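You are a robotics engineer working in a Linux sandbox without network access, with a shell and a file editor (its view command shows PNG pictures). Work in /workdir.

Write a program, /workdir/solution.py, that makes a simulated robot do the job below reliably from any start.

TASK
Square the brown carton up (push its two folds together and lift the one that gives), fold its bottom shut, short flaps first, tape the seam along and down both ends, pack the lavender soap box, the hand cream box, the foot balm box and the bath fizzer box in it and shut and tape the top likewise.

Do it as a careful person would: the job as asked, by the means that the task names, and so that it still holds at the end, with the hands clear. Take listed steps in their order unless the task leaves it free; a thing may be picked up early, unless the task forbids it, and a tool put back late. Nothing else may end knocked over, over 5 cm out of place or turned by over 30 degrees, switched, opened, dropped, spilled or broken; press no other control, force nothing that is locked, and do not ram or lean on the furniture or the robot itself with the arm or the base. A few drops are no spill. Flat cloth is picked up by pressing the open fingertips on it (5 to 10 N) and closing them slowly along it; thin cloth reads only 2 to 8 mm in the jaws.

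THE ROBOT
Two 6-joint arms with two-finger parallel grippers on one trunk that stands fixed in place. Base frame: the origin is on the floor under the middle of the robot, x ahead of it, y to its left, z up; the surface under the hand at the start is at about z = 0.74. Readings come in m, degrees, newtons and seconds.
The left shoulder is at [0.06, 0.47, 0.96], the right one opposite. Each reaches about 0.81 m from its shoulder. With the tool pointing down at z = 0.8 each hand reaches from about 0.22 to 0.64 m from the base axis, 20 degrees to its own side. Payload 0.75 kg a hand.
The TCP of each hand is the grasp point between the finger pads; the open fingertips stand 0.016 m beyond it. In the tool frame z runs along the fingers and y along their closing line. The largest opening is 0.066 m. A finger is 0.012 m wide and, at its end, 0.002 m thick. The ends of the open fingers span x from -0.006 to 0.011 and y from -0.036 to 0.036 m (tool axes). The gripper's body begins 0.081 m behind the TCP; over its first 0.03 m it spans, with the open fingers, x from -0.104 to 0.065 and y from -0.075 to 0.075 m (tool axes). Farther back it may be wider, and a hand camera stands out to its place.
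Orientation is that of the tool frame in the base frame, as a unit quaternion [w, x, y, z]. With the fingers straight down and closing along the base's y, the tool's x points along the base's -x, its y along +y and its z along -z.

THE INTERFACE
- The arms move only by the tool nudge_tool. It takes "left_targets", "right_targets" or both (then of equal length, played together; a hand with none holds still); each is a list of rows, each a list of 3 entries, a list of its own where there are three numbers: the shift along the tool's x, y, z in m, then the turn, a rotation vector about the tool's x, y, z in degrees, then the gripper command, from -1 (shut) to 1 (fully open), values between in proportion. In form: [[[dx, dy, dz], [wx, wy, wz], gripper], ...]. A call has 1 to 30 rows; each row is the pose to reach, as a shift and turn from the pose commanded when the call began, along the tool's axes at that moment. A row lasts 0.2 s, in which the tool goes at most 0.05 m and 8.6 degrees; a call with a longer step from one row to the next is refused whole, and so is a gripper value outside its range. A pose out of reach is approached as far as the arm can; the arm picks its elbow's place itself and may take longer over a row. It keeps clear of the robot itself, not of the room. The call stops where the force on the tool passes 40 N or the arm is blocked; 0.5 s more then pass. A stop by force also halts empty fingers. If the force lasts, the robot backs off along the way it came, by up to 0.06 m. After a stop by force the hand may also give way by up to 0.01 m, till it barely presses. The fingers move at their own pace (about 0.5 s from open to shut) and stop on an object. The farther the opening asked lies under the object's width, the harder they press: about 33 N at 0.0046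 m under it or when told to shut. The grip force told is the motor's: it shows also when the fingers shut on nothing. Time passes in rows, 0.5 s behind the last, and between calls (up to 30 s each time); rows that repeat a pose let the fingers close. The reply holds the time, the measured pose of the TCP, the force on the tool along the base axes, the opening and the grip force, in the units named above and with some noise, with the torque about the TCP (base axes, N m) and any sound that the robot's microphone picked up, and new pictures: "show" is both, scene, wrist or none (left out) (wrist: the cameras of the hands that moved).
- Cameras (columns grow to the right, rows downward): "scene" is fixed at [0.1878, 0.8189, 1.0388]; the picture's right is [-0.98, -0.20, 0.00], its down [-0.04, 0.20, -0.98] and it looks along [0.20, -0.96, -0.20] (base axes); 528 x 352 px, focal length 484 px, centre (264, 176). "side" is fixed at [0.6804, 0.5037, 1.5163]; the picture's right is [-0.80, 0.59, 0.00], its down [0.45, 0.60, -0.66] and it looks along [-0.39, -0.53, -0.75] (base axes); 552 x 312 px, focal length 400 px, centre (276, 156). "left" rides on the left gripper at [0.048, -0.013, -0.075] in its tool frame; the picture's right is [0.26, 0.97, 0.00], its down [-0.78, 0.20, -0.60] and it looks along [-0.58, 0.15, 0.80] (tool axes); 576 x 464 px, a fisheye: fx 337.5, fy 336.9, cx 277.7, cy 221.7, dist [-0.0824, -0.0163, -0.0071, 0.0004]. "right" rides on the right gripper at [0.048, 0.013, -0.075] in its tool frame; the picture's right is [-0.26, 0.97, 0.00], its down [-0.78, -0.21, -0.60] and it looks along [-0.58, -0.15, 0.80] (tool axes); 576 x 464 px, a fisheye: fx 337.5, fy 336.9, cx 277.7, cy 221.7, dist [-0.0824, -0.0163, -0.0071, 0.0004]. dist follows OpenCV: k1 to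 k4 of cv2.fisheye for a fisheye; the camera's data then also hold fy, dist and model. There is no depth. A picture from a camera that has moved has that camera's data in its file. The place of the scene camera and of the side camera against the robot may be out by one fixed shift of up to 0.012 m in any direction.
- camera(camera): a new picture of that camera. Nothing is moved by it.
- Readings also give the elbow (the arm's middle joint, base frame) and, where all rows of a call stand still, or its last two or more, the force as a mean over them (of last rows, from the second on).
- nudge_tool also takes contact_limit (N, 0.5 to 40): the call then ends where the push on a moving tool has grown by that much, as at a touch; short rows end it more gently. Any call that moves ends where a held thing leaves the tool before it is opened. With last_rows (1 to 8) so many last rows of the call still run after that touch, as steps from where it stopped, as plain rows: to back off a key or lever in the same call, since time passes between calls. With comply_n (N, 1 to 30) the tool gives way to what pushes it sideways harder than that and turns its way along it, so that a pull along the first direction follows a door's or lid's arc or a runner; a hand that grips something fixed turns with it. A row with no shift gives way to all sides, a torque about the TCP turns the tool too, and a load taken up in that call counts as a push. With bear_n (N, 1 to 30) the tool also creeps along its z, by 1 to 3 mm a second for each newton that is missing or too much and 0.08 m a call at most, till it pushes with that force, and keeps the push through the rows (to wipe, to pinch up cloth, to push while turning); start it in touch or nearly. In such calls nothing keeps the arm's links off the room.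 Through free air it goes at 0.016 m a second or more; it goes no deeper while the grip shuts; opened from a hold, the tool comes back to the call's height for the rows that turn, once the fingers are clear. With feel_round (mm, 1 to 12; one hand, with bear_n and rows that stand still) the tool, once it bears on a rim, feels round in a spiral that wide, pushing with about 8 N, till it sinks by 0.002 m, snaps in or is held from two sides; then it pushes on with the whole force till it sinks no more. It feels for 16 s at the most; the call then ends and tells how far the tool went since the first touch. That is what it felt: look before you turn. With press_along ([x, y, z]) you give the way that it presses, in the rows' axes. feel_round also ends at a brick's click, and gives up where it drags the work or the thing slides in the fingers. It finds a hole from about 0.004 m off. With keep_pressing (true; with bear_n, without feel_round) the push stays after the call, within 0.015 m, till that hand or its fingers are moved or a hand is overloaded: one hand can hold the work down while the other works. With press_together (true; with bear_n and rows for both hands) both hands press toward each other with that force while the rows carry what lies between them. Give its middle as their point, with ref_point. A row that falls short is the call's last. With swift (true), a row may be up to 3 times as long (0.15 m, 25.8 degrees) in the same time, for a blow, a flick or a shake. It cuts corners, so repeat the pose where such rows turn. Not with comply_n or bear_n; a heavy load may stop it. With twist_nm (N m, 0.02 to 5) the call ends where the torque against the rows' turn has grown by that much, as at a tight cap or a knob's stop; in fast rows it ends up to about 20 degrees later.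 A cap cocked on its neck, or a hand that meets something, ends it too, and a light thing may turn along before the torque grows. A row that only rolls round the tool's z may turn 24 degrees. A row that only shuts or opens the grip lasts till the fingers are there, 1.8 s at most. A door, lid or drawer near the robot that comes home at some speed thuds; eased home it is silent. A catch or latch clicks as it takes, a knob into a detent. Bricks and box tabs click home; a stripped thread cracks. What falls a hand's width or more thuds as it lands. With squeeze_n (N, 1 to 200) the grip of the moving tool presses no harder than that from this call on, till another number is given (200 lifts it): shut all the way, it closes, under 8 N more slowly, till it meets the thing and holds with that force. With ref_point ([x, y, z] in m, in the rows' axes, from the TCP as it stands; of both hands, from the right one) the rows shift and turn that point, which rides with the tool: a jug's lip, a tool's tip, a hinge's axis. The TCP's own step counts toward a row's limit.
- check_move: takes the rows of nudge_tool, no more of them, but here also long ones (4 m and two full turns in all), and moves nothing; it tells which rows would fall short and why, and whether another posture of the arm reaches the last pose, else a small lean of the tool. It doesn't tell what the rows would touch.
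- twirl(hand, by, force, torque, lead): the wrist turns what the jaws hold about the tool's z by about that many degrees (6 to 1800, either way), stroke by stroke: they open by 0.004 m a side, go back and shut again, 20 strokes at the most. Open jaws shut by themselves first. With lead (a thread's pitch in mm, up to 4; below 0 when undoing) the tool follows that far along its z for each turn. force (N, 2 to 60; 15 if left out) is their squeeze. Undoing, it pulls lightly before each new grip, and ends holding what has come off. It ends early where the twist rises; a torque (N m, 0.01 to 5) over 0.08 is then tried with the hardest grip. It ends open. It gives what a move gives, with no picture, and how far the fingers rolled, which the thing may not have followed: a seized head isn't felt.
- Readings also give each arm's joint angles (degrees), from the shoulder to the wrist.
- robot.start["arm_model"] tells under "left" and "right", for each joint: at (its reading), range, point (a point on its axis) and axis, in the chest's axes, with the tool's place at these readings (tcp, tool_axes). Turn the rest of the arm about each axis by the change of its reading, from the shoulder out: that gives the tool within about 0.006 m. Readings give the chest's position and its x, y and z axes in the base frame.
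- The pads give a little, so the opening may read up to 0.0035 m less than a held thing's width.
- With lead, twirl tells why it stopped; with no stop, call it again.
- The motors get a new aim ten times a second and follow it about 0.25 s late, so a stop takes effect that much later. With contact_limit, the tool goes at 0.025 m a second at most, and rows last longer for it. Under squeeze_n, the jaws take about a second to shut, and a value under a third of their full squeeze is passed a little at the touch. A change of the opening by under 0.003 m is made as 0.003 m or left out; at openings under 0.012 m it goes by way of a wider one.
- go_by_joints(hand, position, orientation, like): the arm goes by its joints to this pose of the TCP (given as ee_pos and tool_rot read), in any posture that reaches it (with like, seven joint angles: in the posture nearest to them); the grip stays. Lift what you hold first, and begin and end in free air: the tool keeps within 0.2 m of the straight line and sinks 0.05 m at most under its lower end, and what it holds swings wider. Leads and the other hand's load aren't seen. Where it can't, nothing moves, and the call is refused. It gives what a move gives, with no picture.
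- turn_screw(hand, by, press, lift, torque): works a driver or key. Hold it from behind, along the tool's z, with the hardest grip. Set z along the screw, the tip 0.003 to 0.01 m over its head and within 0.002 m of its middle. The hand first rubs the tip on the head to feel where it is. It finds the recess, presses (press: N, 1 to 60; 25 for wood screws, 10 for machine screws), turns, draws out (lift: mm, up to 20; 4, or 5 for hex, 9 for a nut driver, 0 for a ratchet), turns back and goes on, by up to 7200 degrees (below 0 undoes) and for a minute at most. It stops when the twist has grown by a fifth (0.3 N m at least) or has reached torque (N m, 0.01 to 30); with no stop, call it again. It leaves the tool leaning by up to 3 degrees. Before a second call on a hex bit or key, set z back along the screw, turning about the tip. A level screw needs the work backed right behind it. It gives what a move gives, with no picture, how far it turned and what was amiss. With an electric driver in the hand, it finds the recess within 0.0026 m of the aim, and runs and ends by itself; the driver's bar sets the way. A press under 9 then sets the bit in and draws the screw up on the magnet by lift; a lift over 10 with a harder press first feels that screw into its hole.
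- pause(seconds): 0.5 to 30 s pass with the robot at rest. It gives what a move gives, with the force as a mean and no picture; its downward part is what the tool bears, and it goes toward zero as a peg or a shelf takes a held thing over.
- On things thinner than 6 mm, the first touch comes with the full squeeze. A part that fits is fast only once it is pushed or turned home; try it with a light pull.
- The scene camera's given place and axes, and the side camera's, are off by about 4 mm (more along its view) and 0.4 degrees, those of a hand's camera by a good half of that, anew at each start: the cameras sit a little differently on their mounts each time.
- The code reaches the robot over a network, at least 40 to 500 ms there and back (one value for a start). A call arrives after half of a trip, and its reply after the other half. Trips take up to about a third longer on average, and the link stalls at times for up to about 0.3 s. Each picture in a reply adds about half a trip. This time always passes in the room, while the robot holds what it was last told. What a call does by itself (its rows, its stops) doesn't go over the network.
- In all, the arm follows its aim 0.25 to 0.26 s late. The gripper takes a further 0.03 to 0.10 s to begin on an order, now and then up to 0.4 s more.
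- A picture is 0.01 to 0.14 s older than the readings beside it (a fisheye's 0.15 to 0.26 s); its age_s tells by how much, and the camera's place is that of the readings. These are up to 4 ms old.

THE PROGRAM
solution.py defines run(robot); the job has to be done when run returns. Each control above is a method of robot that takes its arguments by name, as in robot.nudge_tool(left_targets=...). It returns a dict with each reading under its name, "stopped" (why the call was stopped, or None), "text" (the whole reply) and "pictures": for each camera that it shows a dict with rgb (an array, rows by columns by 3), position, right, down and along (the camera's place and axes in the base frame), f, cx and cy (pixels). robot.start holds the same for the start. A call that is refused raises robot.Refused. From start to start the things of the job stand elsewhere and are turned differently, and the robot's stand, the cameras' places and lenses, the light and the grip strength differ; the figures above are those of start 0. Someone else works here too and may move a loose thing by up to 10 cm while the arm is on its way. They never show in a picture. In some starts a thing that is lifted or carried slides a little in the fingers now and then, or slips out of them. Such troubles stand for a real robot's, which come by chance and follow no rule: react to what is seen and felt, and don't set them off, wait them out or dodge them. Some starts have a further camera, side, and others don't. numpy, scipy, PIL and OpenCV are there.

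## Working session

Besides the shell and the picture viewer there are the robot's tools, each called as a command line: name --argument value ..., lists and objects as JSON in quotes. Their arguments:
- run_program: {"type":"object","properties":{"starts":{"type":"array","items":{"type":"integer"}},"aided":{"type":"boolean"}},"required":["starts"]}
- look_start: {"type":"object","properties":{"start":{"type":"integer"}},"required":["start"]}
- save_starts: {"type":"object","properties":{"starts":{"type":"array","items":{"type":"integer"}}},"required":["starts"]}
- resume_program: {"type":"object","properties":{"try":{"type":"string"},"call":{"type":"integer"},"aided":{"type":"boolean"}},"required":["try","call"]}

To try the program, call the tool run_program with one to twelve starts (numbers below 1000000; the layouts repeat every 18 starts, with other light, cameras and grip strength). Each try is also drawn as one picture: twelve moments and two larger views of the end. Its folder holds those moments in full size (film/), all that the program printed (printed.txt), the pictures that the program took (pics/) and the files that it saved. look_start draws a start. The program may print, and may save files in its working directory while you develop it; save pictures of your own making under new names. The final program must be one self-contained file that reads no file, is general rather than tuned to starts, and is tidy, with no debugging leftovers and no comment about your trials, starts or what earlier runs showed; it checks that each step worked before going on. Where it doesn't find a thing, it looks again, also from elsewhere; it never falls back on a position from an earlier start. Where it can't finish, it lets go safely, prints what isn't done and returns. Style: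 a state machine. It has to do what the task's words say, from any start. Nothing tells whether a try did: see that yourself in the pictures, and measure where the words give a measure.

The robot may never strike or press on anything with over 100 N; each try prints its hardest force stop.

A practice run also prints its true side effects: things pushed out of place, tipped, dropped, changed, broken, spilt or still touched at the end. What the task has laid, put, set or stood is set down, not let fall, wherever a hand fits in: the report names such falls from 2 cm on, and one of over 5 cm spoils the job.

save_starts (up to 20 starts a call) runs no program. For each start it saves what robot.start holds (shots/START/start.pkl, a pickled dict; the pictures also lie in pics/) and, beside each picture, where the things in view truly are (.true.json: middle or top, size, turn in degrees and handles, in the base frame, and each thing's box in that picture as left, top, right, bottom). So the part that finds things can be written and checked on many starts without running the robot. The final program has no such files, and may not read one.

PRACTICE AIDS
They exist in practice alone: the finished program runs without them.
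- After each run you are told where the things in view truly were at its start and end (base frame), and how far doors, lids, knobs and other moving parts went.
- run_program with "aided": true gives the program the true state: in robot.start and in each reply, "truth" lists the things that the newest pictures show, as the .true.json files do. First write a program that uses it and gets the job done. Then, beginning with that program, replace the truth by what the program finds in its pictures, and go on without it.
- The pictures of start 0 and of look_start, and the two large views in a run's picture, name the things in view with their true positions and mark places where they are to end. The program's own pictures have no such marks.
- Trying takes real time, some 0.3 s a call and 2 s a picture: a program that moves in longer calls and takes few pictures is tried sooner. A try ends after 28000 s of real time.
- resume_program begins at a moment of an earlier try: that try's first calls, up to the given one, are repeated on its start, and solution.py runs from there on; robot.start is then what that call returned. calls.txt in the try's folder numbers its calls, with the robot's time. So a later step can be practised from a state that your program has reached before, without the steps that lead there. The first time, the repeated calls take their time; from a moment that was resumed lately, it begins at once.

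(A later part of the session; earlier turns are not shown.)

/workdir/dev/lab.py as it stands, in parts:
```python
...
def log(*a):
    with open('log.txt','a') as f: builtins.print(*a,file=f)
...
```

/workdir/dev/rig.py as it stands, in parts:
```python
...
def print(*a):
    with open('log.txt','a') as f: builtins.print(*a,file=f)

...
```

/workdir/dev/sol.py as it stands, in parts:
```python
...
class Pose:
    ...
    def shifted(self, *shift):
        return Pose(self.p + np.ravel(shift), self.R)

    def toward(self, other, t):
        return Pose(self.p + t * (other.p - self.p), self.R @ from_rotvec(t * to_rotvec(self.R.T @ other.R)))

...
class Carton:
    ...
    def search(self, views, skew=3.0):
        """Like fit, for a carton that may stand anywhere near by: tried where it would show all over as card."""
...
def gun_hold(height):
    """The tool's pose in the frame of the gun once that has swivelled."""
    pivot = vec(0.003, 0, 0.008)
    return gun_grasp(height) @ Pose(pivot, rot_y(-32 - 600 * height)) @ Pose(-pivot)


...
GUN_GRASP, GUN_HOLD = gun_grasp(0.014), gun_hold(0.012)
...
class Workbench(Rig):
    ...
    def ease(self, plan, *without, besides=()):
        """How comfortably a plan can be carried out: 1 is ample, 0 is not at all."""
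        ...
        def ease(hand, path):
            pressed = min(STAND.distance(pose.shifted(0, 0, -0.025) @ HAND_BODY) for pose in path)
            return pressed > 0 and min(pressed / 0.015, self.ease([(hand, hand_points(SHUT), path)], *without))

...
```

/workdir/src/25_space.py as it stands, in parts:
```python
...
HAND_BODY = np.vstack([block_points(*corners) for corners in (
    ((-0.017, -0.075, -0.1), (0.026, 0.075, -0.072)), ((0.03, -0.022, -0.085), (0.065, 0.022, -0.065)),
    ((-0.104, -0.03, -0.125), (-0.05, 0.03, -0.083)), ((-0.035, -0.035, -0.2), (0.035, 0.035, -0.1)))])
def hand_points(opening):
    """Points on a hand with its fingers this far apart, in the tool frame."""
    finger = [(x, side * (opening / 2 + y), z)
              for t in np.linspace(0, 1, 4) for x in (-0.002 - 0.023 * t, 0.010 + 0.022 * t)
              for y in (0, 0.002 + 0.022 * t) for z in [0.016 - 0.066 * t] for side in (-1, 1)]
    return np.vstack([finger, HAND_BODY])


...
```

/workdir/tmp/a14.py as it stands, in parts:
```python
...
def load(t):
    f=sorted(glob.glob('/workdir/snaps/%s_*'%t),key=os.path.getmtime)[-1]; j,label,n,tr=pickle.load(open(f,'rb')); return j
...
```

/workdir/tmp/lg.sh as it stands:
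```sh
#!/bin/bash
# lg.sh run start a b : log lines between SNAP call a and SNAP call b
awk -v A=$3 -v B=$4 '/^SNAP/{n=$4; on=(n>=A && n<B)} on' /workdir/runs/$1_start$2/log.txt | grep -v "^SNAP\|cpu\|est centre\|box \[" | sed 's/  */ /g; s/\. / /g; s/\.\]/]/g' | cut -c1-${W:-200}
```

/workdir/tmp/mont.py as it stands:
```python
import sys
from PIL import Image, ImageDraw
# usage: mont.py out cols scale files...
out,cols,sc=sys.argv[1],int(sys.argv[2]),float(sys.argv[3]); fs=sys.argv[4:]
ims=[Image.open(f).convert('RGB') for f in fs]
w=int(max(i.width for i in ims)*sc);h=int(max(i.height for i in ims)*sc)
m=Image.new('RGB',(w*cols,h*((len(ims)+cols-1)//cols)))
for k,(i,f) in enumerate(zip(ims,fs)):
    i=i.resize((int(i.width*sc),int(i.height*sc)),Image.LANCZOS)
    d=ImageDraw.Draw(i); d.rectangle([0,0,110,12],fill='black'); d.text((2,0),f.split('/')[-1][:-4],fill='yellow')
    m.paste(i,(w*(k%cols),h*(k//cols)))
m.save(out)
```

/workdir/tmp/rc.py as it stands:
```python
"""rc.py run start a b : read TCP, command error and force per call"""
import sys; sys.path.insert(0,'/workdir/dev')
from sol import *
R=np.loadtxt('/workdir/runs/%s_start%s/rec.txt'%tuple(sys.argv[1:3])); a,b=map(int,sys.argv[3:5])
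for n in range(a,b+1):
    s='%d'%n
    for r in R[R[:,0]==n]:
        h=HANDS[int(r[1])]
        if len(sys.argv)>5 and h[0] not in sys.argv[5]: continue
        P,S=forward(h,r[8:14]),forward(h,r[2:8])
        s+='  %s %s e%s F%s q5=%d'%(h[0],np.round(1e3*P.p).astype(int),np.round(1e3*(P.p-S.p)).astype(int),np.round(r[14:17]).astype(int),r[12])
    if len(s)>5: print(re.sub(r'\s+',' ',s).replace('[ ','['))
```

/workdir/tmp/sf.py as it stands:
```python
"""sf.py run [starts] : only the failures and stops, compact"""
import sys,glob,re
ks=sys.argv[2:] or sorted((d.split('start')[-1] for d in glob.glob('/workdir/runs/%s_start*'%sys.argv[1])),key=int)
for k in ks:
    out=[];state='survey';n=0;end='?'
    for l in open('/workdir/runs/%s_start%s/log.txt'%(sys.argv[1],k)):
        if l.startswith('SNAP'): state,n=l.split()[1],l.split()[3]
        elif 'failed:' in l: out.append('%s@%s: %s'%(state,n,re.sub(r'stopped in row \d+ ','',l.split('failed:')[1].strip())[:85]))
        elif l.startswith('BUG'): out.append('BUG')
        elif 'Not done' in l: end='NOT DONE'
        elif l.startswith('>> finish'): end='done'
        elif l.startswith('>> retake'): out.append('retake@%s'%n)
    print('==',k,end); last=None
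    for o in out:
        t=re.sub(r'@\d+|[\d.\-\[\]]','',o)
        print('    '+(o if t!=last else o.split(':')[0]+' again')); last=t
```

```bash
cd /workdir && sed -n 189,520p src/80_job.py
```

```text
    def closing_ease(self, carton):
        """For the bottom: long flaps, tape and turning over. For the top, where it cannot be moved in between: all flaps and tape."""
        plan = folding_plan(carton.rim, min(*carton.angles[::2], 50) - 5) + taping_plan(carton.rim)
        if carton.depth == ON_BOTTOM:
            return self.ease(creasing_plan(carton) + plan, "carton")
        shut = Carton(carton.rim, carton.depth, [90] * 4)
        swept = np.vstack([shut.at(flipped(shut, angle, 0.02)).points() for angle in (45, 90, 135)])
        return min(self.ease(plan + flipping_plan(shut), "carton"), self.clearance(swept, "carton") / 0.015)

    def fold_short_flaps(self):
        """Fold both short flaps in and crease them, so that they stay down."""
        if self.carton.depth == ON_FLAPS:
            self.place_carton(lambda carton: self.ease(creasing_plan(carton), "carton"), CREASING_PLACE)
        else:
            self.place_carton(self.closing_ease, TOP_PLACE)
        carton = self.carton
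        self.take_up(creasing_plan(carton), (0.054, 0.054))
        self.work(crease, carton, (0, 0.055, 0.054, 0.015), speed=0.06)
        self.settle(*HANDS, within=0.003)
        self.work(crease, carton, *[(angle, radius, 0.054, 0, force) for angle, radius, force in (
            (0, 0.055, 0), (20, 0.052, 2), (45, 0.048, 3), (70, 0.044, 5), (90, 0.04, 6), (110, 0.038, 6))], speed=0.05)
        for angle, opening in ((130, 0.036), (145, 0.028), (155, 0.022)):
            self.work(crease, carton, (angle, 0.036, opening, 0, 7), opening=opening, speed=0.02, hold=2, squeeze_n=15)
        self.wait(5)
        self.work(crease, carton, (130, 0.036, 0.054), (90, 0.04, 0.054), (50, 0.05, 0.054, 0.02), opening=0.054, speed=0.06, squeeze_n=200)
        self.rise(*HANDS, height=0.045)
        self.carton.angles[1::2] = 90
        return "fold_long_flaps"

    def fold_long_flaps(self):
        """Fold both long flaps over and leave the left hand holding them down."""
        self.find_carton()
        if self.carton.depth == ON_FLAPS:
            self.place_carton(self.closing_ease, BOTTOM_PLACE)
        rim, first = self.carton.rim, min(*self.carton.angles[::2], 50) - 5
        self.take_up(folding_plan(rim, first), (OPEN, SHUT))
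        self.work(fold, rim, (first, 0.055, 0.015), speed=0.06)
        self.settle(*HANDS, within=0.003)
        self.work(fold, rim, *[(angle, np.interp(angle, (35, 90), (0.055, 0.043)), 0, np.interp(angle, (-60, 35, 90), (0, 4, 8)))
                               for angle in np.linspace(first + 10, 90, 8)], speed=0.05)
        expect(all(self.arms[hand].miss(fold(rim, hand, 90, 0.043))[2] < 0.012 for hand in HANDS), "the long flaps do not go down")
        self.move([hold_seam(rim, *stage) for stage in ((0, 7, 7), (42, 7, 7), (42, 0, 15))], turn=20, hold=1)
        self.left.holds, self.left.source = "flaps", hold_seam(rim, 42, 0, 15)
        self.carton.angles[::2] = 90
        self.move(right=[fold(rim, "right", 90, 0.04, 0.01), fold(rim, "right", 90, 0.04, 0.06).shifted(rim.R @ (0, 0.04, 0))], speed=0.06)
        return "fetch_gun"

    def fetch_gun(self):
        """Take the tape gun by its handle, lightly at first, so that it swivels all the way."""
        self.find_carton()
        for _ in range(3):
            grasp = self.gun @ GUN_GRASP
            self.go("right", [grasp.shifted(0, 0, 0.09), grasp], OPEN)
            place, share = fit_gun([self.look("right")], self.gun)
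            if share > 0.4 and place.gap(self.gun)[0] < 0.015:
                break
            self.find_gun([])
        else:
            raise Trouble("the tape gun does not lie where it was seen")
        self.gun, grasp = place, place @ GUN_GRASP
        self.move(right=[grasp.shifted(0, 0, 0.05), grasp.shifted(0, 0, 0.01)], speed=0.06, opening=0.046)
        self.settle("right")
        self.move(right=grasp, speed=0.025, hold=1)
        self.settle("right", within=0.003)
        self.grip("right", SHUT, 8, squeeze_n=SWIVEL_SQUEEZE)
        expect(abs(self.right.width - HANDLE_WIDTH) < 0.005, "the fingers are not on the gun's handle")
        self.right.holds, self.right.load, self.right.source = "tape gun", GUN_LOAD, self.gun_home @ GUN_GRASP
        self.move(right=grasp.shifted(0, 0, 0.15), speed=0.05, hold=2)
        self.grip("right", SHUT, 4, squeeze_n=200)
        return "tape" if self.right.has_grip() and measure_hold(self.look("right"), self.right.pose) else "retake_gun"

    def retake_gun(self):
        """The gun has slipped in the fingers or out of them: take it afresh."""
        self.empty_hand("right")
        return "fetch_gun"

    def tape(self):
        """Lead the gun up the far wall and along the seam."""
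        rim = self.carton.rim
        self.move(self.left.source, speed=0.05)
        self.go("right", taping_plan(rim)[0][2])
        hold = measure_hold(self.look("right"), self.right.pose)
        if not hold:
            return "retake_gun"
        stroke = self.stroke = Stroke(self, rim, hold, (-0.15, 0, -0.02, 9, 0, 0))
        stroke.climb(0.003)
        stroke.run((-0.094, -0.004, 0.032, TOP_LEAN, 0, 0))
        stroke.correct(0.003)
        x = -0.087 + stroke.trail()
        stroke.run((x - 0.006, -0.004, 0.032, TOP_LEAN, 0, 0), (x, -0.004, SEAM, TOP_LEAN, 2, -6))
        stroke.roll(-0.005, x + 0.024, -0.036, -0.01)
        self.rise("left", height=0.075)
        self.move([hold_down(rim, 0.06), hold_down(rim, 0, 3), hold_down(rim, 0, 16)], speed=0.06, hold=1)
        stroke.roll(-0.008, 0.026, 0.06)
        stroke.expect_whole("the seam")
        return "tape_end"

    def tape_end(self):
        """Lead the gun over the near edge, down that wall, and tip it back, which cuts the tape."""
        stroke = self.stroke
        height = stroke.station[2]
        stroke.run((0.09, -0.008, height, TOP_LEAN, 1, -7), (0.094, -0.008, height + 0.018, 8, 0, 0))
        stroke.lean_over((0.094, -0.01, height + 0.022, EDGE_LEAN, 0, 0))
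        stroke.correct()
        stroke.feel_top()
        if stroke.hears("snap"):
            stroke.lay("the near edge", (0.07, -0.01, SEAM, EDGE_LEAN, 0, -5))
        stroke.feel_edge(-0.01, self.carton.skew)
        stroke.descend(-0.008)
        stroke.cut()
        self.done(BOTTOM if self.carton.depth == ON_FLAPS else TOP)
        return "return_gun"

    def return_gun(self):
        """Put the tape gun away and let go of the carton."""
        self.end_stroke()
        self.empty_hand("right")
        self.rise("left")
        self.left.holds = None
        return "turn_over" if self.carton.depth == ON_FLAPS else "clear_carton"

    def end_stroke(self):
        stroke, self.stroke = self.stroke, None
        if stroke:
            stroke.leave()

    def turn_over(self):
        """Squeeze the carton between the hands and turn it onto its taped bottom, also from where it stands on its end."""
        self.find_carton()
        first = 0 if self.carton.stands() else 90
        carton = Carton(flipped(self.carton, -first, 0), ON_FLAPS, [90] * 4)
        self.take_up(flipping_plan(carton, first), (SHUT, OPEN))
        self.settle(*HANDS)
        self.work(flip, carton, (first, 0), (first, 0, 0, 8), speed=0.03, hold=1)
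        self.heard = ""
        for last in range(first + 45, 181, 45):
            self.work(flip, carton, *[(angle, 0.02, 0, 8) for angle in np.linspace(last - 45, last, 5)], speed=0.08, turn=25)
            if "thud" in self.heard:
                self.work(flip, carton, (last, 0.02, 0.04), speed=0.05)
                break
        else:
            self.work(flip, carton, (180, -0.002, 0, 8), speed=0.04, hold=1)
            self.work(flip, carton, (180, 0, 0.04), speed=0.05)
        self.carton, *others = carton.turnings()
        self.find_carton(guesses=others)
        return "spread_flaps" if self.carton.depth == ON_BOTTOM else "turn_over"

    def packing_ease(self, carton):
        rim = carton.rim
        swept = np.vstack([Carton(rim, ON_BOTTOM, (angle, 0) * 2).points() for angle in (-90, -120, -150)])
        ease = max(0, self.clearance(swept, "carton") / 0.015)
        ease = ease and min(ease, self.ease(packing_plan(rim) + spreading_plan(rim), "carton"))
        return ease and min(ease, self.picking_ease(self.boxes, rim))

    def spread_flaps(self):
        """Bend the long top flaps outward, to make room for the hand."""
        self.place_carton(self.packing_ease, self.packing_place(), range(-70, 41, 10))
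        rim = self.carton.rim
        self.take_up(spreading_plan(rim), (OPEN, OPEN))
        self.settle(*HANDS, within=0.003)
        self.work(spread, rim, (0, 0.05, 0.012), speed=0.04)
        self.work(spread, rim, *[(angle, 0.05, 0, min(angle / 30, 4)) for angle in range(10, 151, 20)], speed=0.05)
        self.work(spread, rim, *[(angle,) for angle in range(130, 49, -20)], speed=0.06)
        self.rise(*HANDS, height=0.08)
        self.carton.angles[::2] = -80
        self.find_carton()
        expect(max(self.carton.angles[::2]) < -60, "the long flaps stand in the way")
        return "pick_box"

    def pick_box(self):
        """Take the next box from the tray."""
        name = next(name for name in BOXES if name in self.boxes)
        box, arm, seat = BOXES[name], self.left, box_seat(self.carton.rim, BOXES[name])
        self.park("right")
        for _ in range(3):
            plans = sorted(picking_plans(self.boxes[name], box), key=lambda plan: plan[0][2][1].gap(seat)[1])
            plan = easiest(plans, lambda plan: 3 * self.ease(plan, name, "tray"))
            if not plan:
                self.find_tray_and_boxes()
                continue
            self.go("left", plan[0][2], OPEN)
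            place, score = match_top([self.look("left")], box, self.boxes[name], 0.012, range(-6, 7, 2))
            if is_sure(place, score, self.boxes[name], 0.007):
                break
            self.find_boxes([], [name])
        else:
            raise Trouble(f"the hand cannot be brought over the {name}")
        grasp = place @ self.boxes[name].inv() @ plan[0][2][1]
        self.move(grasp.shifted(0, 0, 0.03), speed=0.06, opening=box_opening(box))
        self.settle("left")
        self.move(grasp, speed=0.04)
        self.settle("left")
        self.grip("left", SHUT, 7, squeeze_n=12)
        expect(abs(arm.width - box.size[1]) < 0.006, f"the fingers are not on the {name}")
        arm.holds, arm.load, arm.source = name, box_grasp(box).inv() @ block_points(*box_block(box)), grasp
        self.boxes[name] = place
        self.move(grasp.shifted(0, 0, 0.08), speed=0.08, hold=1)
        expect(arm.has_grip(), f"the {name} has slipped out of the fingers")
        return "set_box"

    def set_box(self):
        """Set the box in the hand down in the carton."""
        arm = self.left
        name, seat = arm.holds, box_seat(self.carton.rim, BOXES[arm.holds])
        self.go("left", [seat.shifted(0, 0, 0.12), seat])
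        self.settle("left", within=0.003)
        self.move(seat.shifted(0, 0, 0.04), speed=0.06)
        self.settle("left", within=0.003)
        self.lead(seat.shifted(0, 0, -0.002), speed=0.025, hold=1, contact_limit=12)
        expect(arm.pose.p[2] < seat.p[2] + 0.018, f"the {name} does not come down to the carton's floor")
        self.grip("left", arm.width + 0.009, 3, squeeze_n=200)
        arm.holds, arm.load = None, NO_LOAD
        del self.boxes[name]
        self.done(name)
        self.rise("left", height=0.12)
        if self.boxes:
            return "pick_box"
        self.find_carton()
        return "fold_short_flaps"

    def clear_carton(self):
        """Slide the finished carton away from where the tray belongs."""
        self.find_carton()
        carton, home = self.carton, Block(self.tray_home, *TRAY_BLOCK)

        def room(rim):
            return min(self.carton_room(rim), home.distance(carton.at(rim).points()) / 0.025)

        if room(carton.rim) < 0.5:
            shifts = sorted(product(np.arange(-0.04, 0.13, 0.02), np.arange(-0.26, 0, 0.02), [0]), key=np.linalg.norm)
            goal = easiest((carton.rim.shifted(shift) for shift in shifts), room)
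            expect(goal, "there is no room for the finished carton")
            grips = product([(0, 0, BOARD)], [aim(heading, 20, roll) for heading in (60, 30, 90) for roll in (180, 90, -90)])
            expect(self.slide([carton.rim.toward(goal, t) for t in (0, 0.5, 1)], {"right": grips}, 11, "carton"), "the carton is out of reach")
            self.carton = carton.at(goal)
            self.find_carton()
        return "return_tray"

    def return_tray(self):
        """Slide the tray back to where it stood."""
        for _ in range(3):
            self.find_tray(self.inspect("left", self.tray @ TRAY_SHAPE, 2))
            if self.tray.gap(self.tray_home)[0] < 0.025:
                self.done(TIDYING)
                return "finish"
            self.slide_tray(Pose(self.tray_home.p, self.tray.R))
        raise Trouble("the tray is not back in its place")

    def finish(self):
        """Take the hands clear."""
        for hand in HANDS:
            self.park(hand)
        return None

    # When a step has gone wrong.

    def empty_hand(self, hand):
        """Put back what a hand holds; if it has lost that, look for it."""
        arm = self.arms[hand]
        name = arm.holds
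        if arm.has_grip():
            self.gun = self.gun_home if name == "tape gun" else self.gun
            self.put_back(hand)
            return
        arm.holds, arm.load, below = None, NO_LOAD, on_table(*arm.pose.p[:2], self.gun.yaw)
        self.grip(hand, OPEN, 2, squeeze_n=200)
        if name == "tape gun":
            self.gun = below
            self.find_gun([])
        elif np.all(np.abs(self.carton.rim.inv() @ below.p)[:2] < BODY[:2] - 0.02):
            del self.boxes[name]
            self.done(name)
        else:
            self.find_boxes(self.inspect(hand, below @ TRAY_SHAPE, 3), [name])

    def draw_back(self):
        """Let go of the carton, get the hands into free air and empty them."""
        with suppress(Trouble):
            self.end_stroke()
        for hand, arm in self.arms.items():
            if arm.holds == "flaps":
                arm.holds = None
            if not arm.holds and arm.opening < 0.04 and arm.width > 0.001:
                self.grip(hand, 0.05, 3, squeeze_n=200)
            with suppress(Trouble):
                self.move(**{hand: [arm.pose, arm.pose @ Pose((0, 0, 0 if arm.holds else -0.02))]}, speed=0.06)
            with suppress(Trouble):
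                self.rise(hand, height=np.clip(1.0 - arm.pose.p[2], 0.02, 0.1))
        for hand, arm in self.arms.items():
            if arm.holds:
                self.empty_hand(hand)
        return "look_again"

    def look_again(self):
        """See how the carton stands now and go on from there."""
        if self.tray_home is None:
            return "survey"
        if SQUARING in self.to_do:
            self.carton = self.carton or half_open(self.flat)
            self.forget("flat")
            self.park("left")
            if self.sight("right", "flat", 2):
                self.carton = None
                self.learn()
                self.find_tray_and_boxes()
                return "align_flat" if self.tray.gap(self.tray_home)[0] > 0.04 else "clear_tray"
        self.find_carton(12 if SQUARING in self.to_do else 3, self.carton.mishaps(BOTTOM not in self.to_do))
        carton, long_flaps = self.carton, self.carton.angles[::2]
        if carton.depth == ON_FLAPS and BOTTOM not in self.to_do:
            return "turn_over"
        if not carton.stands():
            return "straighten" if abs(carton.skew) > 9 else "stand_up"
        if carton.depth == ON_BOTTOM and self.boxes:
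            self.find_tray_and_boxes()
            return "pick_box" if max(long_flaps) < -60 else "spread_flaps"
        if TOP in self.to_do:
            return "fold_long_flaps" if max(long_flaps) > 20 else "fold_short_flaps"
        return "clear_carton"

    def give_up(self):
        """Leave things as safe and tidy as can be, and tell what is not done."""
        for state in (self.draw_back, self.return_tray, self.finish) if self.tray_home else (self.draw_back, self.finish):
            with suppress(Exception):
                state()
        print("Not done:", "; ".join(f"packing the {part}" if part in BOXES else part for part in self.to_do) or "taking the hands clear")
        return None


def run(robot):
    job, state = Job(robot), "survey"
    while state:
        state = job.step(state)
```

```bash
cd /workdir && python3 tmp/sf.py 098 29 26; python3 tmp/rc.py 098 29 372 392 r; grep -n "! 3[78][0-9]" runs/098_start29/log.txt | cut -c1-330; sed -n 1,75p src/65_gun.py
```

```text
== 29 done
    return_gun@372: the hands were stopped: (right hand): the held thing left the tool; the commanded pos
    retake@679
== 26 done
    turn_over@560: the hands were stopped: a row fell short
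372 r [200 -59 1042] e[-7 2 -8] F[-2 6 -4] q5=-30
373 r [186 -55 1047] e[-21 7 -2] F[1 -4 -6] q5=-33
375 r [168 -48 1104] e[-18 2 47] F[1 1 -7] q5=-44
377 r [412 -76 1221] e[243 -29 101] F[-1 0 -2] q5=-2
378 r [450 -452 953] e[37 -377 -268] F[0 0 -2] q5=57
379 r [409 -520 933] e[-42 -67 -21] F[0 0 -1] q5=66
384 r [411 -520 931] e[0 0 0] F[0 0 0] q5=65
385 r [411 -520 931] e[0 0 0] F[0 0 0] q5=65
386 r [411 -520 931] e[0 0 0] F[0 -1 0] q5=65
387 r [411 -520 931] e[0 0 0] F[0 0 2] q5=65
388 r [410 -521 998] e[1 1 71] F[0 0 -2] q5=78
389 r [411 -521 999] e[0 0 -6] F[0 0 -3] q5=78
390 r [411 -521 1000] e[0 0 -6] F[1 0 0] q5=78
391 r [358 -472 952] e[-53 51 -53] F[5 0 0] q5=72
392 r [358 -473 952] e[0 -1 -5] F[5 0 0] q5=72
143:   ! 380 stopped in row 1 (right hand): the held thing left the tool; the commanded pose is now the measured one


# ------------------------------------------------------------ the tape gun
# Its frame lies on the table under its middle, x from the handle to the roller. It is taken by the handle from above;
# when lifted it swivels in the fingers till the handle's end meets the hand. Upright, its weight twists it a little.

ROLLER, ROLLER_RADIUS = vec(0.1415, -0.0505, 0.029), 0.012
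GUN_WEIGHT, GUN_MIDDLE, GUN_HANDLE, HANDLE_WIDTH = 4.5, vec(0.02, 0, 0.029), vec(-0.05, -0.018, 0.029), 0.022
GUN_PARTS = [((-0.154, -0.03, 0.01), (-0.03, -0.007, 0.048)), ((-0.02, -0.047, 0), (0.09, 0.063, 0.058)),
             ((0.09, -0.063, 0), (0.154, -0.025, 0.058))]
SEAM, WALL_END = BOARD + ROLLER_RADIUS, -0.037
TOP_LEAN, EDGE_LEAN, WALL_LEAN, WALL_BANK, SWIVEL_SQUEEZE = 1, 82, 90, 15, 19


def gun_grasp(height):
    """The tool's pose in the gun's frame, with the fingertips so high over the table."""
    return placed(FINGERTIP, aim(0), (-0.046, -0.018, height))


def gun_hold(height):
    """The tool's pose in the frame of the gun once that has swivelled."""
    pivot = vec(0.003, 0, 0.008)
    return gun_grasp(height) @ Pose(pivot, rot_y(-32 - 600 * height)) @ Pose(-pivot)


def drum(x, y, radius, low, high):
    return np.array([(x + radius * c, y + radius * s, z) for c, s in map(cos_sin, range(0, 360, 15)) for z in (low, high)])


GUN_GRASP, GUN_HOLD = gun_grasp(0.014), gun_hold(0.012)
GUN_LOAD = GUN_HOLD.inv() @ np.vstack([block_points(*part, 0.03) for part in GUN_PARTS])
GUN_SHAPE = [np.array([(x, -0.018 + sy * y, 0.0295 + sz * z) for x in (-0.1535, -0.033)
                       for y, z in ((0.011, 0.0125), (0.007, 0.0165)) for sy in (-1, 1) for sz in (-1, 1)]),
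             drum(0.035, 0.008, 0.054, 0.005, 0.055), drum(0.14, -0.052, ROLLER_RADIUS, 0.005, 0.053)]


def fit_gun(views, guess):
    """The gun's place on the table near a guess, and the share of its outline that fits."""
    x, share, count = fit_outline(views, is_not_mat, lambda x: [moved(guess, *x) @ part for part in GUN_SHAPE], vec(0.02, 0.02, 8))
    return moved(guess, *x), share * (count > 50)


def spot_gun(view):
    """The gun's place, found by its red handle, and the share of its outline that fits."""
    grid, handle = plan_grid(on_table(0.42, -0.52, 0), 0.32, 0.004, 0.035), GUN_SHAPE[0].mean(0) * (1, 1, 0)
    place = match_plan(view.sample(view.evidence(is_red), grid), grid, [GUN_SHAPE[0] - handle], range(0, 180, 4))[0]
    return max((fit_gun([view], place @ Pose(R=rot_z(turn)) @ Pose(-handle)) for turn in (0, 180)), key=lambda fit: fit[1])


def measure_hold(view, tool):
    """How the gun sits in the hand, from the rim of its roll, which shows between the fingers; None if it does not."""
    tape = view.evidence(is_tape)
    band = np.array([[(-0.015, y, 0.055 + z) for y in np.linspace(-0.029, -0.017, 9)] for z in np.linspace(-0.002, 0.002, 8)])

    def contrast(hold):
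        values = view.sample(tape, tool @ hold.inv() @ band)
        return values[:4].mean() - values[4:].mean()

    hold = max(map(gun_hold, np.arange(0.001, 0.022, 0.0004)), key=contrast)
    return hold if contrast(hold) > 0.5 else None


def gun_hand(rim, x, y, z, lean, bank=0, hold=GUN_HOLD):
    """The tool pose that sets the roller at x, y, z in the rim's frame, the gun leaning forward and banked by so much.

    It is set a little askew, so that pushing on it does not swivel it back in the fingers."""
    upright, skew = np.array([[1.0, 0, 0], [0, 0, 1], [0, -1, 0]]), 1 + 1.7 * max(cos_sin(lean)[1], 0)
    return rim @ placed(ROLLER, rot_x(bank) @ upright @ rot_z(90 + lean) @ rot_y(skew), (x, y, z)) @ hold


def allowed_lean(rim, x, y, z, lean, bank=0):
    """As much of a lean as keeps the hand off the robot's stand."""
    while lean > 50 and STAND.distance(gun_hand(rim, x, y, z, lean, bank) @ HAND_BODY) < 0.015:
        lean -= 1
    return lean
```

```bash
cd /workdir && sed -n 136,170p runs/098_start29/log.txt | cut -c1-250; grep -n "left the tool" runs/09[5-8]*/log.txt | grep "!" | cut -c1-150; tail -25 runs/098_start29/printed.txt | cut -c1-300; ls runs/098_start29/v_38* runs/098_start29/h_*
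```

```text
   cpu 3.0
   box#371 [ 0.396 -0.082  0.861] yaw -12.7 up [ 0.003 -0.004 -1.   ] rms 0.9 bbf=90 btf=0 bw=91 fbf=90 lbf=99 lw=88 rbf=98 rtf=0 rw=88
   est centre [ 0.396 -0.08   0.861] yaw 167.4 skew 0.6 [91. 97. 91. 96.]
SNAP return_gun call 372 t 724.2
>> return gun
#374 [130  -8 -31  35   0   0   0   0] err [ 2 -1 -4] w 21.8 G32 F [-2  4 -6] TRUE [134.  -7. -32.] rot [ 1.2 -2. ] th 4.1
#376 [130  -8  40  40   0   0   0   0] err [ 1  0 -1] w 21.8 G32 F [-1 -1 -7] TRUE [132.  -9.  36.] rot [ 1.7 -1.4] th 3.8
   ! 380 stopped in row 1 (right hand): the held thing left the tool; the commanded pose is now the measured one
   TROUBLE the hands were stopped: stopped in row 1 (right hand): the held thing left the tool; the commanded pose is now the measured one ['return_gun', 'empty_hand', 'put_back', 'move', 'expect']
#380 t=744.7  l e[ 0.8  1.1 -3.7] 0.3° F[-1.3  0.6  0.3] w65.7 r e[-0.8 -1.5 -3.7] 0.5° F[-1.2  0.1  0.7] w0.0
>>   failed: the hands were stopped: stopped in row 1 (right hand): the held thing left the tool; the commanded pose is now the measured one
   cpu 1.3
   box#383 [ 0.396 -0.082  0.861] yaw -12.7 up [ 0.004 -0.004 -1.   ] rms 1.0 bbf=90 btf=0 bw=91 fbf=90 lbf=98 lw=88 rbf=98 rtf=0 rw=88
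   est centre [ 0.396 -0.08   0.861] yaw 167.4 skew 0.6 [91. 97. 91. 96.]
SNAP draw_back call 384 t 746.6
>> draw back
   cpu 0.9
   box#399 [ 0.396 -0.082  0.861] yaw -12.7 up [ 0.004 -0.004 -1.   ] rms 1.0 bbf=90 btf=0 bw=91 fbf=90 lbf=98 lw=88 rbf=98 rtf=0 rw=88
   est centre [ 0.396 -0.08   0.861] yaw 167.4 skew 0.6 [91. 97. 91. 96.]
SNAP look_again call 400 t 764.1
>> look again
   fit#407 [ 0.394 -0.083  0.911] yaw 167.2 skew 1.9 [91. 85. 91. 96.] share 0.70 n 425 moved [-1. -3.]
   fit#407 [ 0.395 -0.085  0.845] yaw 167.8 skew 1.8 [ 6. -3.  0. -0.] share 0.64 n 332 moved [-1. -5.]
   fit#407 [ 0.463 -0.104  0.844] yaw 167.8 skew 8.6 [91. 90. 90. 84.] share 0.33 n 450 moved [ 26. -14.]
   fit#407 [ 0.394 -0.083  0.911] yaw 167.2 skew 2.1 [91. 85. 89. 90.] share 0.72 n 417 moved [-1. -3.]
   cpu 10.1
   box#410 [ 0.396 -0.083  0.861] yaw -12.8 up [-0.002  0.001 -1.   ] rms 1.0 bbf=90 btf=0 bw=91 fbf=90 ftf=0 lbf=98 ltf=0 lw=88 rbf=98 rw=88
   est centre [ 0.394 -0.083  0.861] yaw 167.2 skew 2.1 [91. 85. 89. 90.]
   tray true [0.441, 0.331, 0.746] 29.0 est-true [-3.  1. -6.]
    bath fizzer box [0.49, 0.404, 0.769] 29.0 [-3.  2.] 1
    foot balm box [0.524, 0.326, 0.758] 29.0 [-4.  2.] 1
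    hand cream box [0.365, 0.34, 0.761] 29.0 [-0.  1.] 1
    lavender soap box [0.401, 0.263, 0.759] 29.0 [-1.  2.] 1
SNAP turn_over call 411 t 784.4
>> turn over
runs/096_start17/log.txt:138:   ! 379 stopped in row 8 (right hand): the held thing left the tool; the commanded pose is now the measured one
runs/098_start29/log.txt:143:   ! 380 stopped in row 1 (right hand): the held thing left the tool; the commanded pose is now the measured one
runs/098_start29/h_287.png
runs/098_start29/h_292.png
runs/098_start29/h_678.png
runs/098_start29/h_708.png
runs/098_start29/h_713.png
runs/098_start29/v_381_return_gun.png
```

```bash
cd /workdir && ls runs/098_start29/pics | grep -E "^(4[0-9][0-9])_.*png" | tr '\n' ' '; python3 - <<'E'
import json,glob
for f in sorted(glob.glob('/workdir/runs/098_start29/pics/4[0-9][0-9]_*.true.json'))[:3]: print(f)
E
sed -n 366,392p runs/098_start29/calls.txt | tr '\n' ';'; echo; cat runs/098_start29/printed.txt | tail -5 | cut -c1-400; ls runs/098_start29/film; sed -n 130,142p runs/096_start17/log.txt | cut -c1-250; python3 tmp/rc.py 096 17 374 384 r
```

```text
401_scene.png 403_scene.png 405_scene.png 406_scene.png 407_side.png 408_scene.png 411_scene.png 413_scene.png 418_scene.png 419_side.png 420_scene.png 430_right.png 433_right.png 434_scene.png 435_side.png 436_scene.png 441_left.png 444_right.png 445_scene.png 446_side.png 447_scene.png 451_left.png 454_right.png 473_left.png 477_right.png 478_scene.png 479_side.png 480_scene.png 493_left.png 496_right.png 499_left.png 366 719.8 s camera;367 721.9 s nudge_tool;368 722.0 s camera;369 722.4 s camera;370 722.7 s camera;371 723.0 s camera;372 724.2 s pause;373 725.9 s nudge_tool;374 726.1 s camera;375 728.4 s nudge_tool;376 728.5 s camera;377 735.8 s nudge_tool;378 742.0 s nudge_tool;379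 743.5 s nudge_tool;380 744.7 s nudge_tool;381 744.8 s camera;382 745.2 s camera;383 745.4 s camera;384 746.6 s pause;385 747.9 s nudge_tool;386 749.6 s nudge_tool;387 750.6 s nudge_tool;388 752.5 s nudge_tool;389 754.0 s nudge_tool;390 754.9 s go_by_joints;391 756.2 s nudge_tool;392 757.3 s pause;
00_0s.png
01_703s.png
02_944s.png
03_1299s.png
04_1360s.png
05_1390s.png
06_1409s.png
07_1419s.png
08_1427s.png
09_1485s.png
10_1539s.png
11_1551s.png
#367 [118  -8 -30  35  -3   0   0   0] err [ 9  2 -4] w 22.4 G21 F [ 3 -6 -5] TRUE [119.  -6. -38.] rot [-1.5 -3.4] th 2.6
   cpu 2.6
   box#370 [ 0.395 -0.085  0.861] yaw -12.7 up [ 0.004 -0.005 -1.   ] rms 1.2 bbf=90 btf=0 bw=92 fbf=90 lbf=94 lw=87 rbf=98 rtf=0 rw=87
   est centre [ 0.4   -0.083  0.861] yaw 166.9 skew 1.4 [91. 89. 90. 83.]
SNAP return_gun call 371 t 709.0
>> return gun
#373 [130  -8 -24  35   0   0   0   0] err [ 1  2 -4] w 22.4 G21 F [-1  2 -5] TRUE [139.  -7. -32.] rot [-1.3 -3.4] th 2.4
#375 [130  -8  40  40   0   0   0   0] err [ 1  1 -1] w 22.4 G21 F [ 0 -1 -6] TRUE [140.  -6.  29.] rot [-1.3 -3.1] th 1.4
   ! 379 stopped in row 8 (right hand): the held thing left the tool; the commanded pose is now the measured one
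   TROUBLE the hands were stopped: stopped in row 8 (right hand): the held thing left the tool; the commanded pose is now the measured one ['return_gun', 'empty_hand', 'put_back', 'move', 'expect']
#379 t=731.2  l e[ 0.8  1.1 -3.5] 0.3° F[ 1.7 -0.5  1.3] w66.0 r e[-1.8 -1.1 -3.6] 0.6° F[ 1.4 -0.8  0.3] w0.0
>>   failed: the hands were stopped: stopped in row 8 (right hand): the held thing left the tool; the commanded pose is now the measured one
   cpu 1.3
374 r [157 -30 1115] e[-17 4 43] F[1 1 -6] q5=-40
376 r [396 -68 1245] e[237 -36 113] F[0 0 -4] q5=4
377 r [444 -478 997] e[46 -410 -248] F[0 0 -2] q5=68
378 r [399 -548 936] e[-44 -69 -62] F[0 0 -2] q5=67
383 r [402 -547 862] e[0 0 0] F[1 0 0] q5=53
384 r [402 -547 862] e[0 0 0] F[1 0 0] q5=53
```

```bash
cd /workdir && python3 tmp/mont.py /tmp/m.png 3 0.95 runs/098_start29/pics/413_scene.png runs/098_start29/pics/418_scene.png runs/098_start29/pics/419_side.png runs/098_start29/pics/000_side.png runs/098_start29/pics/430_right.png runs/098_start29/pics/433_right.png; ls runs/098_start29/pics/41* ; python3 - <<'E'
import json,glob
for n in ('000_side','419_side','418_scene','435_side'):
    try:
        d=json.load(open('/workdir/runs/098_start29/pics/%s.json'%n)); print(n,list(d)[:12])
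    except Exception as e: print(e)
E
```

```text
runs/098_start29/pics/411_scene.json
runs/098_start29/pics/411_scene.png
runs/098_start29/pics/413_scene.json
runs/098_start29/pics/413_scene.png
runs/098_start29/pics/418_scene.json
runs/098_start29/pics/418_scene.png
runs/098_start29/pics/419_side.json
runs/098_start29/pics/419_side.png
000_side ['position', 'right', 'down', 'along', 'f', 'cx', 'cy', 'age_s']
419_side ['position', 'right', 'down', 'along', 'f', 'cx', 'cy', 'age_s']
418_scene ['position', 'right', 'down', 'along', 'f', 'cx', 'cy', 'age_s']
435_side ['position', 'right', 'down', 'along', 'f', 'cx', 'cy', 'age_s']
```

View /tmp/m.png

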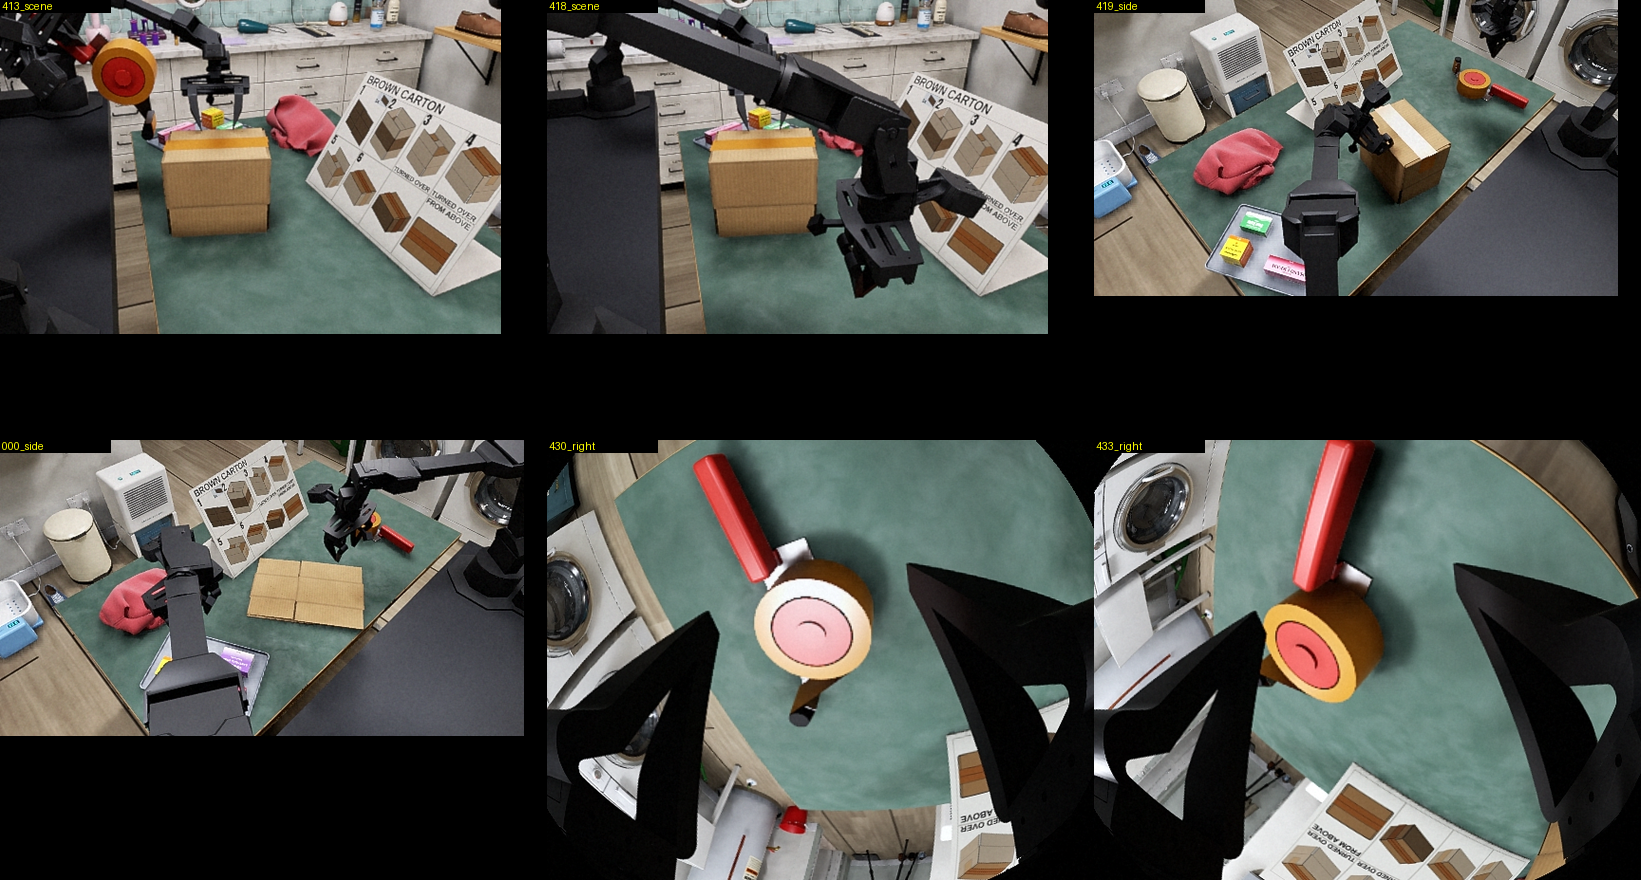

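```bash
cd /workdir && sed -n 1,42p src/25_space.py | grep -v "^$" | head -50; cat > tmp/a32.py <<'E'
import sys,glob,re,pickle; sys.path.insert(0,'/workdir/dev')
from lab import *
for h in (.004,.012,.02):
    P=gun_hold(h)@hand_points(0.05); B=gun_hold(h)@HAND_BODY; print(h,'lowest',P[:,2].min().round(4),'body',B[:,2].min().round(3), gun_hold(h).R[:,2].round(2))
seen=set()
for d in sorted(glob.glob('/workdir/runs/09*_start*'))[::-1]:
    try: L=open(d+'/log.txt').read()
    except: continue
    s=int(d.split('start')[1])%18
    m=re.search(r'SNAP return_gun call (\d+) t ([\d.]+)',L)
    if not m or s in seen: continue
    fs=sorted(glob.glob('/workdir/snaps/%.1f_*.pkl'%float(m.group(2))),key=os.path.getmtime)
    if not fs: continue
    seen.add(s); J=pickle.load(open(fs[-1],'rb'))[0]
    out=[]
    for t in (1,.75,.5,.25,0):
        src=J.gun_home@GUN_GRASP.toward(GUN_HOLD,t)
        out.append(J.ease([('right',hand_points(.05),[src.shifted(0,0,.17),src.shifted(0,0,.05),src])]))
    print(d[-11:],J.gun_home.p[:2],round(J.gun_home.yaw),np.round(out,2))
E
python3 tmp/a32.py
```

```text
# --------------------------------------------------------------- free space
def block_points(low, high, spacing=0.025):
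    """Points on the faces of a block."""
    axes = [np.linspace(a, b, 2 + int((b - a) / spacing)) for a, b in zip(low, high)]
    points = np.stack(np.meshgrid(*axes), -1).reshape(-1, 3)
    return points[np.any((points == low) | (points == high), axis=1)]
def corners_of(low, high):
    return np.array(list(product(*zip(low, high))), float)
class Block:
    """An obstacle: a block between two corners in a frame."""
    def __init__(self, frame, low, high):
        self.to_local, self.low, self.high = frame.inv(), np.array(low, float), np.array(high, float)
    def distance(self, points):
        local = self.to_local @ points
        beyond = np.maximum(self.low - local, local - self.high)
        return (np.linalg.norm(np.maximum(beyond, 0), axis=-1) + np.minimum(beyond.max(-1), 0)).min()
class Stand(Block):
    """The robot's own stand, from which its controller keeps the hands a centimetre away."""
    def distance(self, points):
        distance = super().distance(points)
        return min(distance, 3 * (distance - 0.01))
TABLE_TOP = Block(Pose(), (-1, -2, 0), (2, 2, TABLE))
STAND = Stand(Pose(), (-0.4, -0.62, 0), (0.165, 0.62, 0.83))
HAND_BODY = np.vstack([block_points(*corners) for corners in (
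    ((-0.017, -0.075, -0.1), (0.026, 0.075, -0.072)), ((0.03, -0.022, -0.085), (0.065, 0.022, -0.065)),
    ((-0.104, -0.03, -0.125), (-0.05, 0.03, -0.083)), ((-0.035, -0.035, -0.2), (0.035, 0.035, -0.1)))])
0.004 lowest 0.0014 body 0.037 [ 0.56  0.   -0.83]
0.012 lowest 0.0094 body 0.037 [ 0.63  0.   -0.77]
0.02 lowest 0.0174 body 0.037 [ 0.69  0.   -0.72]
098_start34 [ 0.576 -0.589] -1 [0.48 0.58 1.   1.   1.  ]
098_start31 [ 0.521 -0.515] 4 [0. 0. 1. 1. 1.]
098_start29 [ 0.454 -0.511] -7 [0. 0. 0. 1. 1.]
098_start26 [ 0.553 -0.582] 13 [1. 1. 1. 1. 1.]
098_start21 [ 0.446 -0.502] 6 [0.  0.2 0.  1.  1. ]
097_start18 [ 0.419 -0.544] -12 [0. 0. 0. 1. 1.]
096_start30 [ 0.459 -0.575] -2 [0.   0.33 0.45 1.   1.  ]
096_start22 [ 0.571 -0.447] -16 [0.9  0.57 1.   1.   1.  ]
096_start17 [ 0.438 -0.521] 12 [0.79 1.   0.61 1.   1.  ]
093_start24 [ 0.52  -0.468] -4 [0.   0.   0.64 1.   1.  ]
090_start19 [ 0.468 -0.439] -1 [0.   0.   0.13 1.   1.  ]
090_start14 [ 0.352 -0.646] -6 [1.   1.   0.75 1.   1.  ]
```

```bash
cd /workdir && bash tmp/lg.sh 098 26 555 600 | cut -c1-330 | head -40; python3 tmp/rc.py 098 26 570 590 | cut -c1-200
```

```text
>> turn over
 fit#566 [ 0.313 -0.076 0.911] yaw 174.7 skew -1.8 [91 90 91 89] share 0.31 n 481 moved [20 -6]
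 fit#572 [ 0.297 -0.071 0.911] yaw 173.1 skew -3.0 [90 99 91 90] share 0.38 n 475 moved [ 4 -2]
 fit#578 [ 0.292 -0.073 0.911] yaw 171.8 skew -1.2 [91 82 91 84] share 0.42 n 549 moved [-1 -3]
 ! 587 right hand out of reach, approached as far as the arm can: row 4 (row 4: the arm would meet the robot's body; short by 0.005 m and 3.0 degrees)
 ! 588 right hand out of reach, approached as far as the arm can: row 1 (row 1: the arm would meet the robot's body; short by 0.006 m and 4.0 degrees)
 TROUBLE the hands were stopped: a row fell short ['step', 'turn_over', 'work', 'expect']
#588 t=1221.0 l e[ 4.7 2.6 -2.3] 0.4° F[ 0.4 1.6 -3.1] w0.0 r e[ 6.9 -3.4 -12 ] 7.2° F[ 1.2 -3.1 -7.8] w65.8
>> failed: the hands were stopped: a row fell short
 box#591 [ 0.294 -0.078 0.801] yaw 179.5 up [-0.305 0.069 0.95 ] rms 1.3 bbf=90 btf=11 bw=92 fbf=89 ftf=3 lbf=89 ltf=0 lw=87 rtf=0 rw=87
>> draw back
 box#599 [ 0.297 -0.069 0.785] yaw 178.5 up [-0.298 -0.006 0.954] rms 1.3 bbf=90 btf=4 bw=92 fbf=89 ftf=1 lbf=89 ltf=0 lw=87 rtf=0 rw=87
570 l [336 19 1028] e[1 -1 -10] F[4 -6 2] q5=60 r [180 -107 1020] e[75 6 33] F[0 1 -2] q5=38
571 l [336 19 1028] e[1 -1 -10] F[3 -6 1] q5=60 r [181 -107 1021] e[-1 -2 -7] F[0 2 -2] q5=38
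573 l [303 36 1062] e[-32 17 24] F[5 -6 2] q5=56 r [181 -106 1022] e[-1 -1 -5] F[0 0 -1] q5=38
574 l [302 37 1060] e[0 0 -7] F[3 -7 1] q5=56 r [181 -106 1023] e[-1 -1 -5] F[0 2 -1] q5=38
576 l [302 37 1060] e[0 0 -7] F[2 -5 1] q5=56 r [114 10 993] e[-67 115 -34] F[1 -6 -2] q5=73
577 l [302 37 1061] e[0 0 -7] F[3 -5 0] q5=56 r [114 10 994] e[2 -3 1] F[1 -6 -2] q5=73
579 l [302 38 1061] e[0 1 -6] F[2 -2 0] q5=56 r [114 11 994] e[1 -2 1] F[0 -4 -2] q5=73
580 l [426 15 1023] e[124 -21 -44] F[0 0 2] q5=-3 r [114 11 994] e[1 -2 1] F[1 -4 0] q5=73
581 l [311 42 872] e[-116 26 -146] F[1 0 2] q5=-43 r [114 11 994] e[1 -2 1] F[0 -2 1] q5=73
582 l [311 43 870] e[0 -2 6] F[0 0 2] q5=-43 r [330 10 1089] e[217 -3 96] F[1 6 2] q5=30
583 l [310 43 870] e[0 -2 5] F[0 0 1] q5=-43 r [319 -133 1054] e[-10 -141 -44] F[3 4 -2] q5=-45
584 l [310 43 869] e[0 -1 5] F[-2 1 2] q5=-43 r [261 -183 866] e[-56 -48 -190] F[-2 -1 2] q5=-98
585 l [311 43 869] e[0 -1 4] F[-2 2 1] q5=-43 r [262 -183 863] e[1 0 1] F[0 -1 4] q5=-98
586 l [303 8 873] e[-10 -37 10] F[-1 6 1] q5=-41 r [268 -150 864] e[7 33 4] F[-2 -8 -5] q5=-95
587 l [300 5 903] e[6 5 29] F[0 2 -3] q5=-41 r [267 -151 888] e[6 -4 20] F[2 -3 -7] q5=-92
588 l [299 4 910] e[4 5 -6] F[0 2 -3] q5=-41 r [267 -151 887] e[8 -2 -9] F[1 -3 -8] q5=-92
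```

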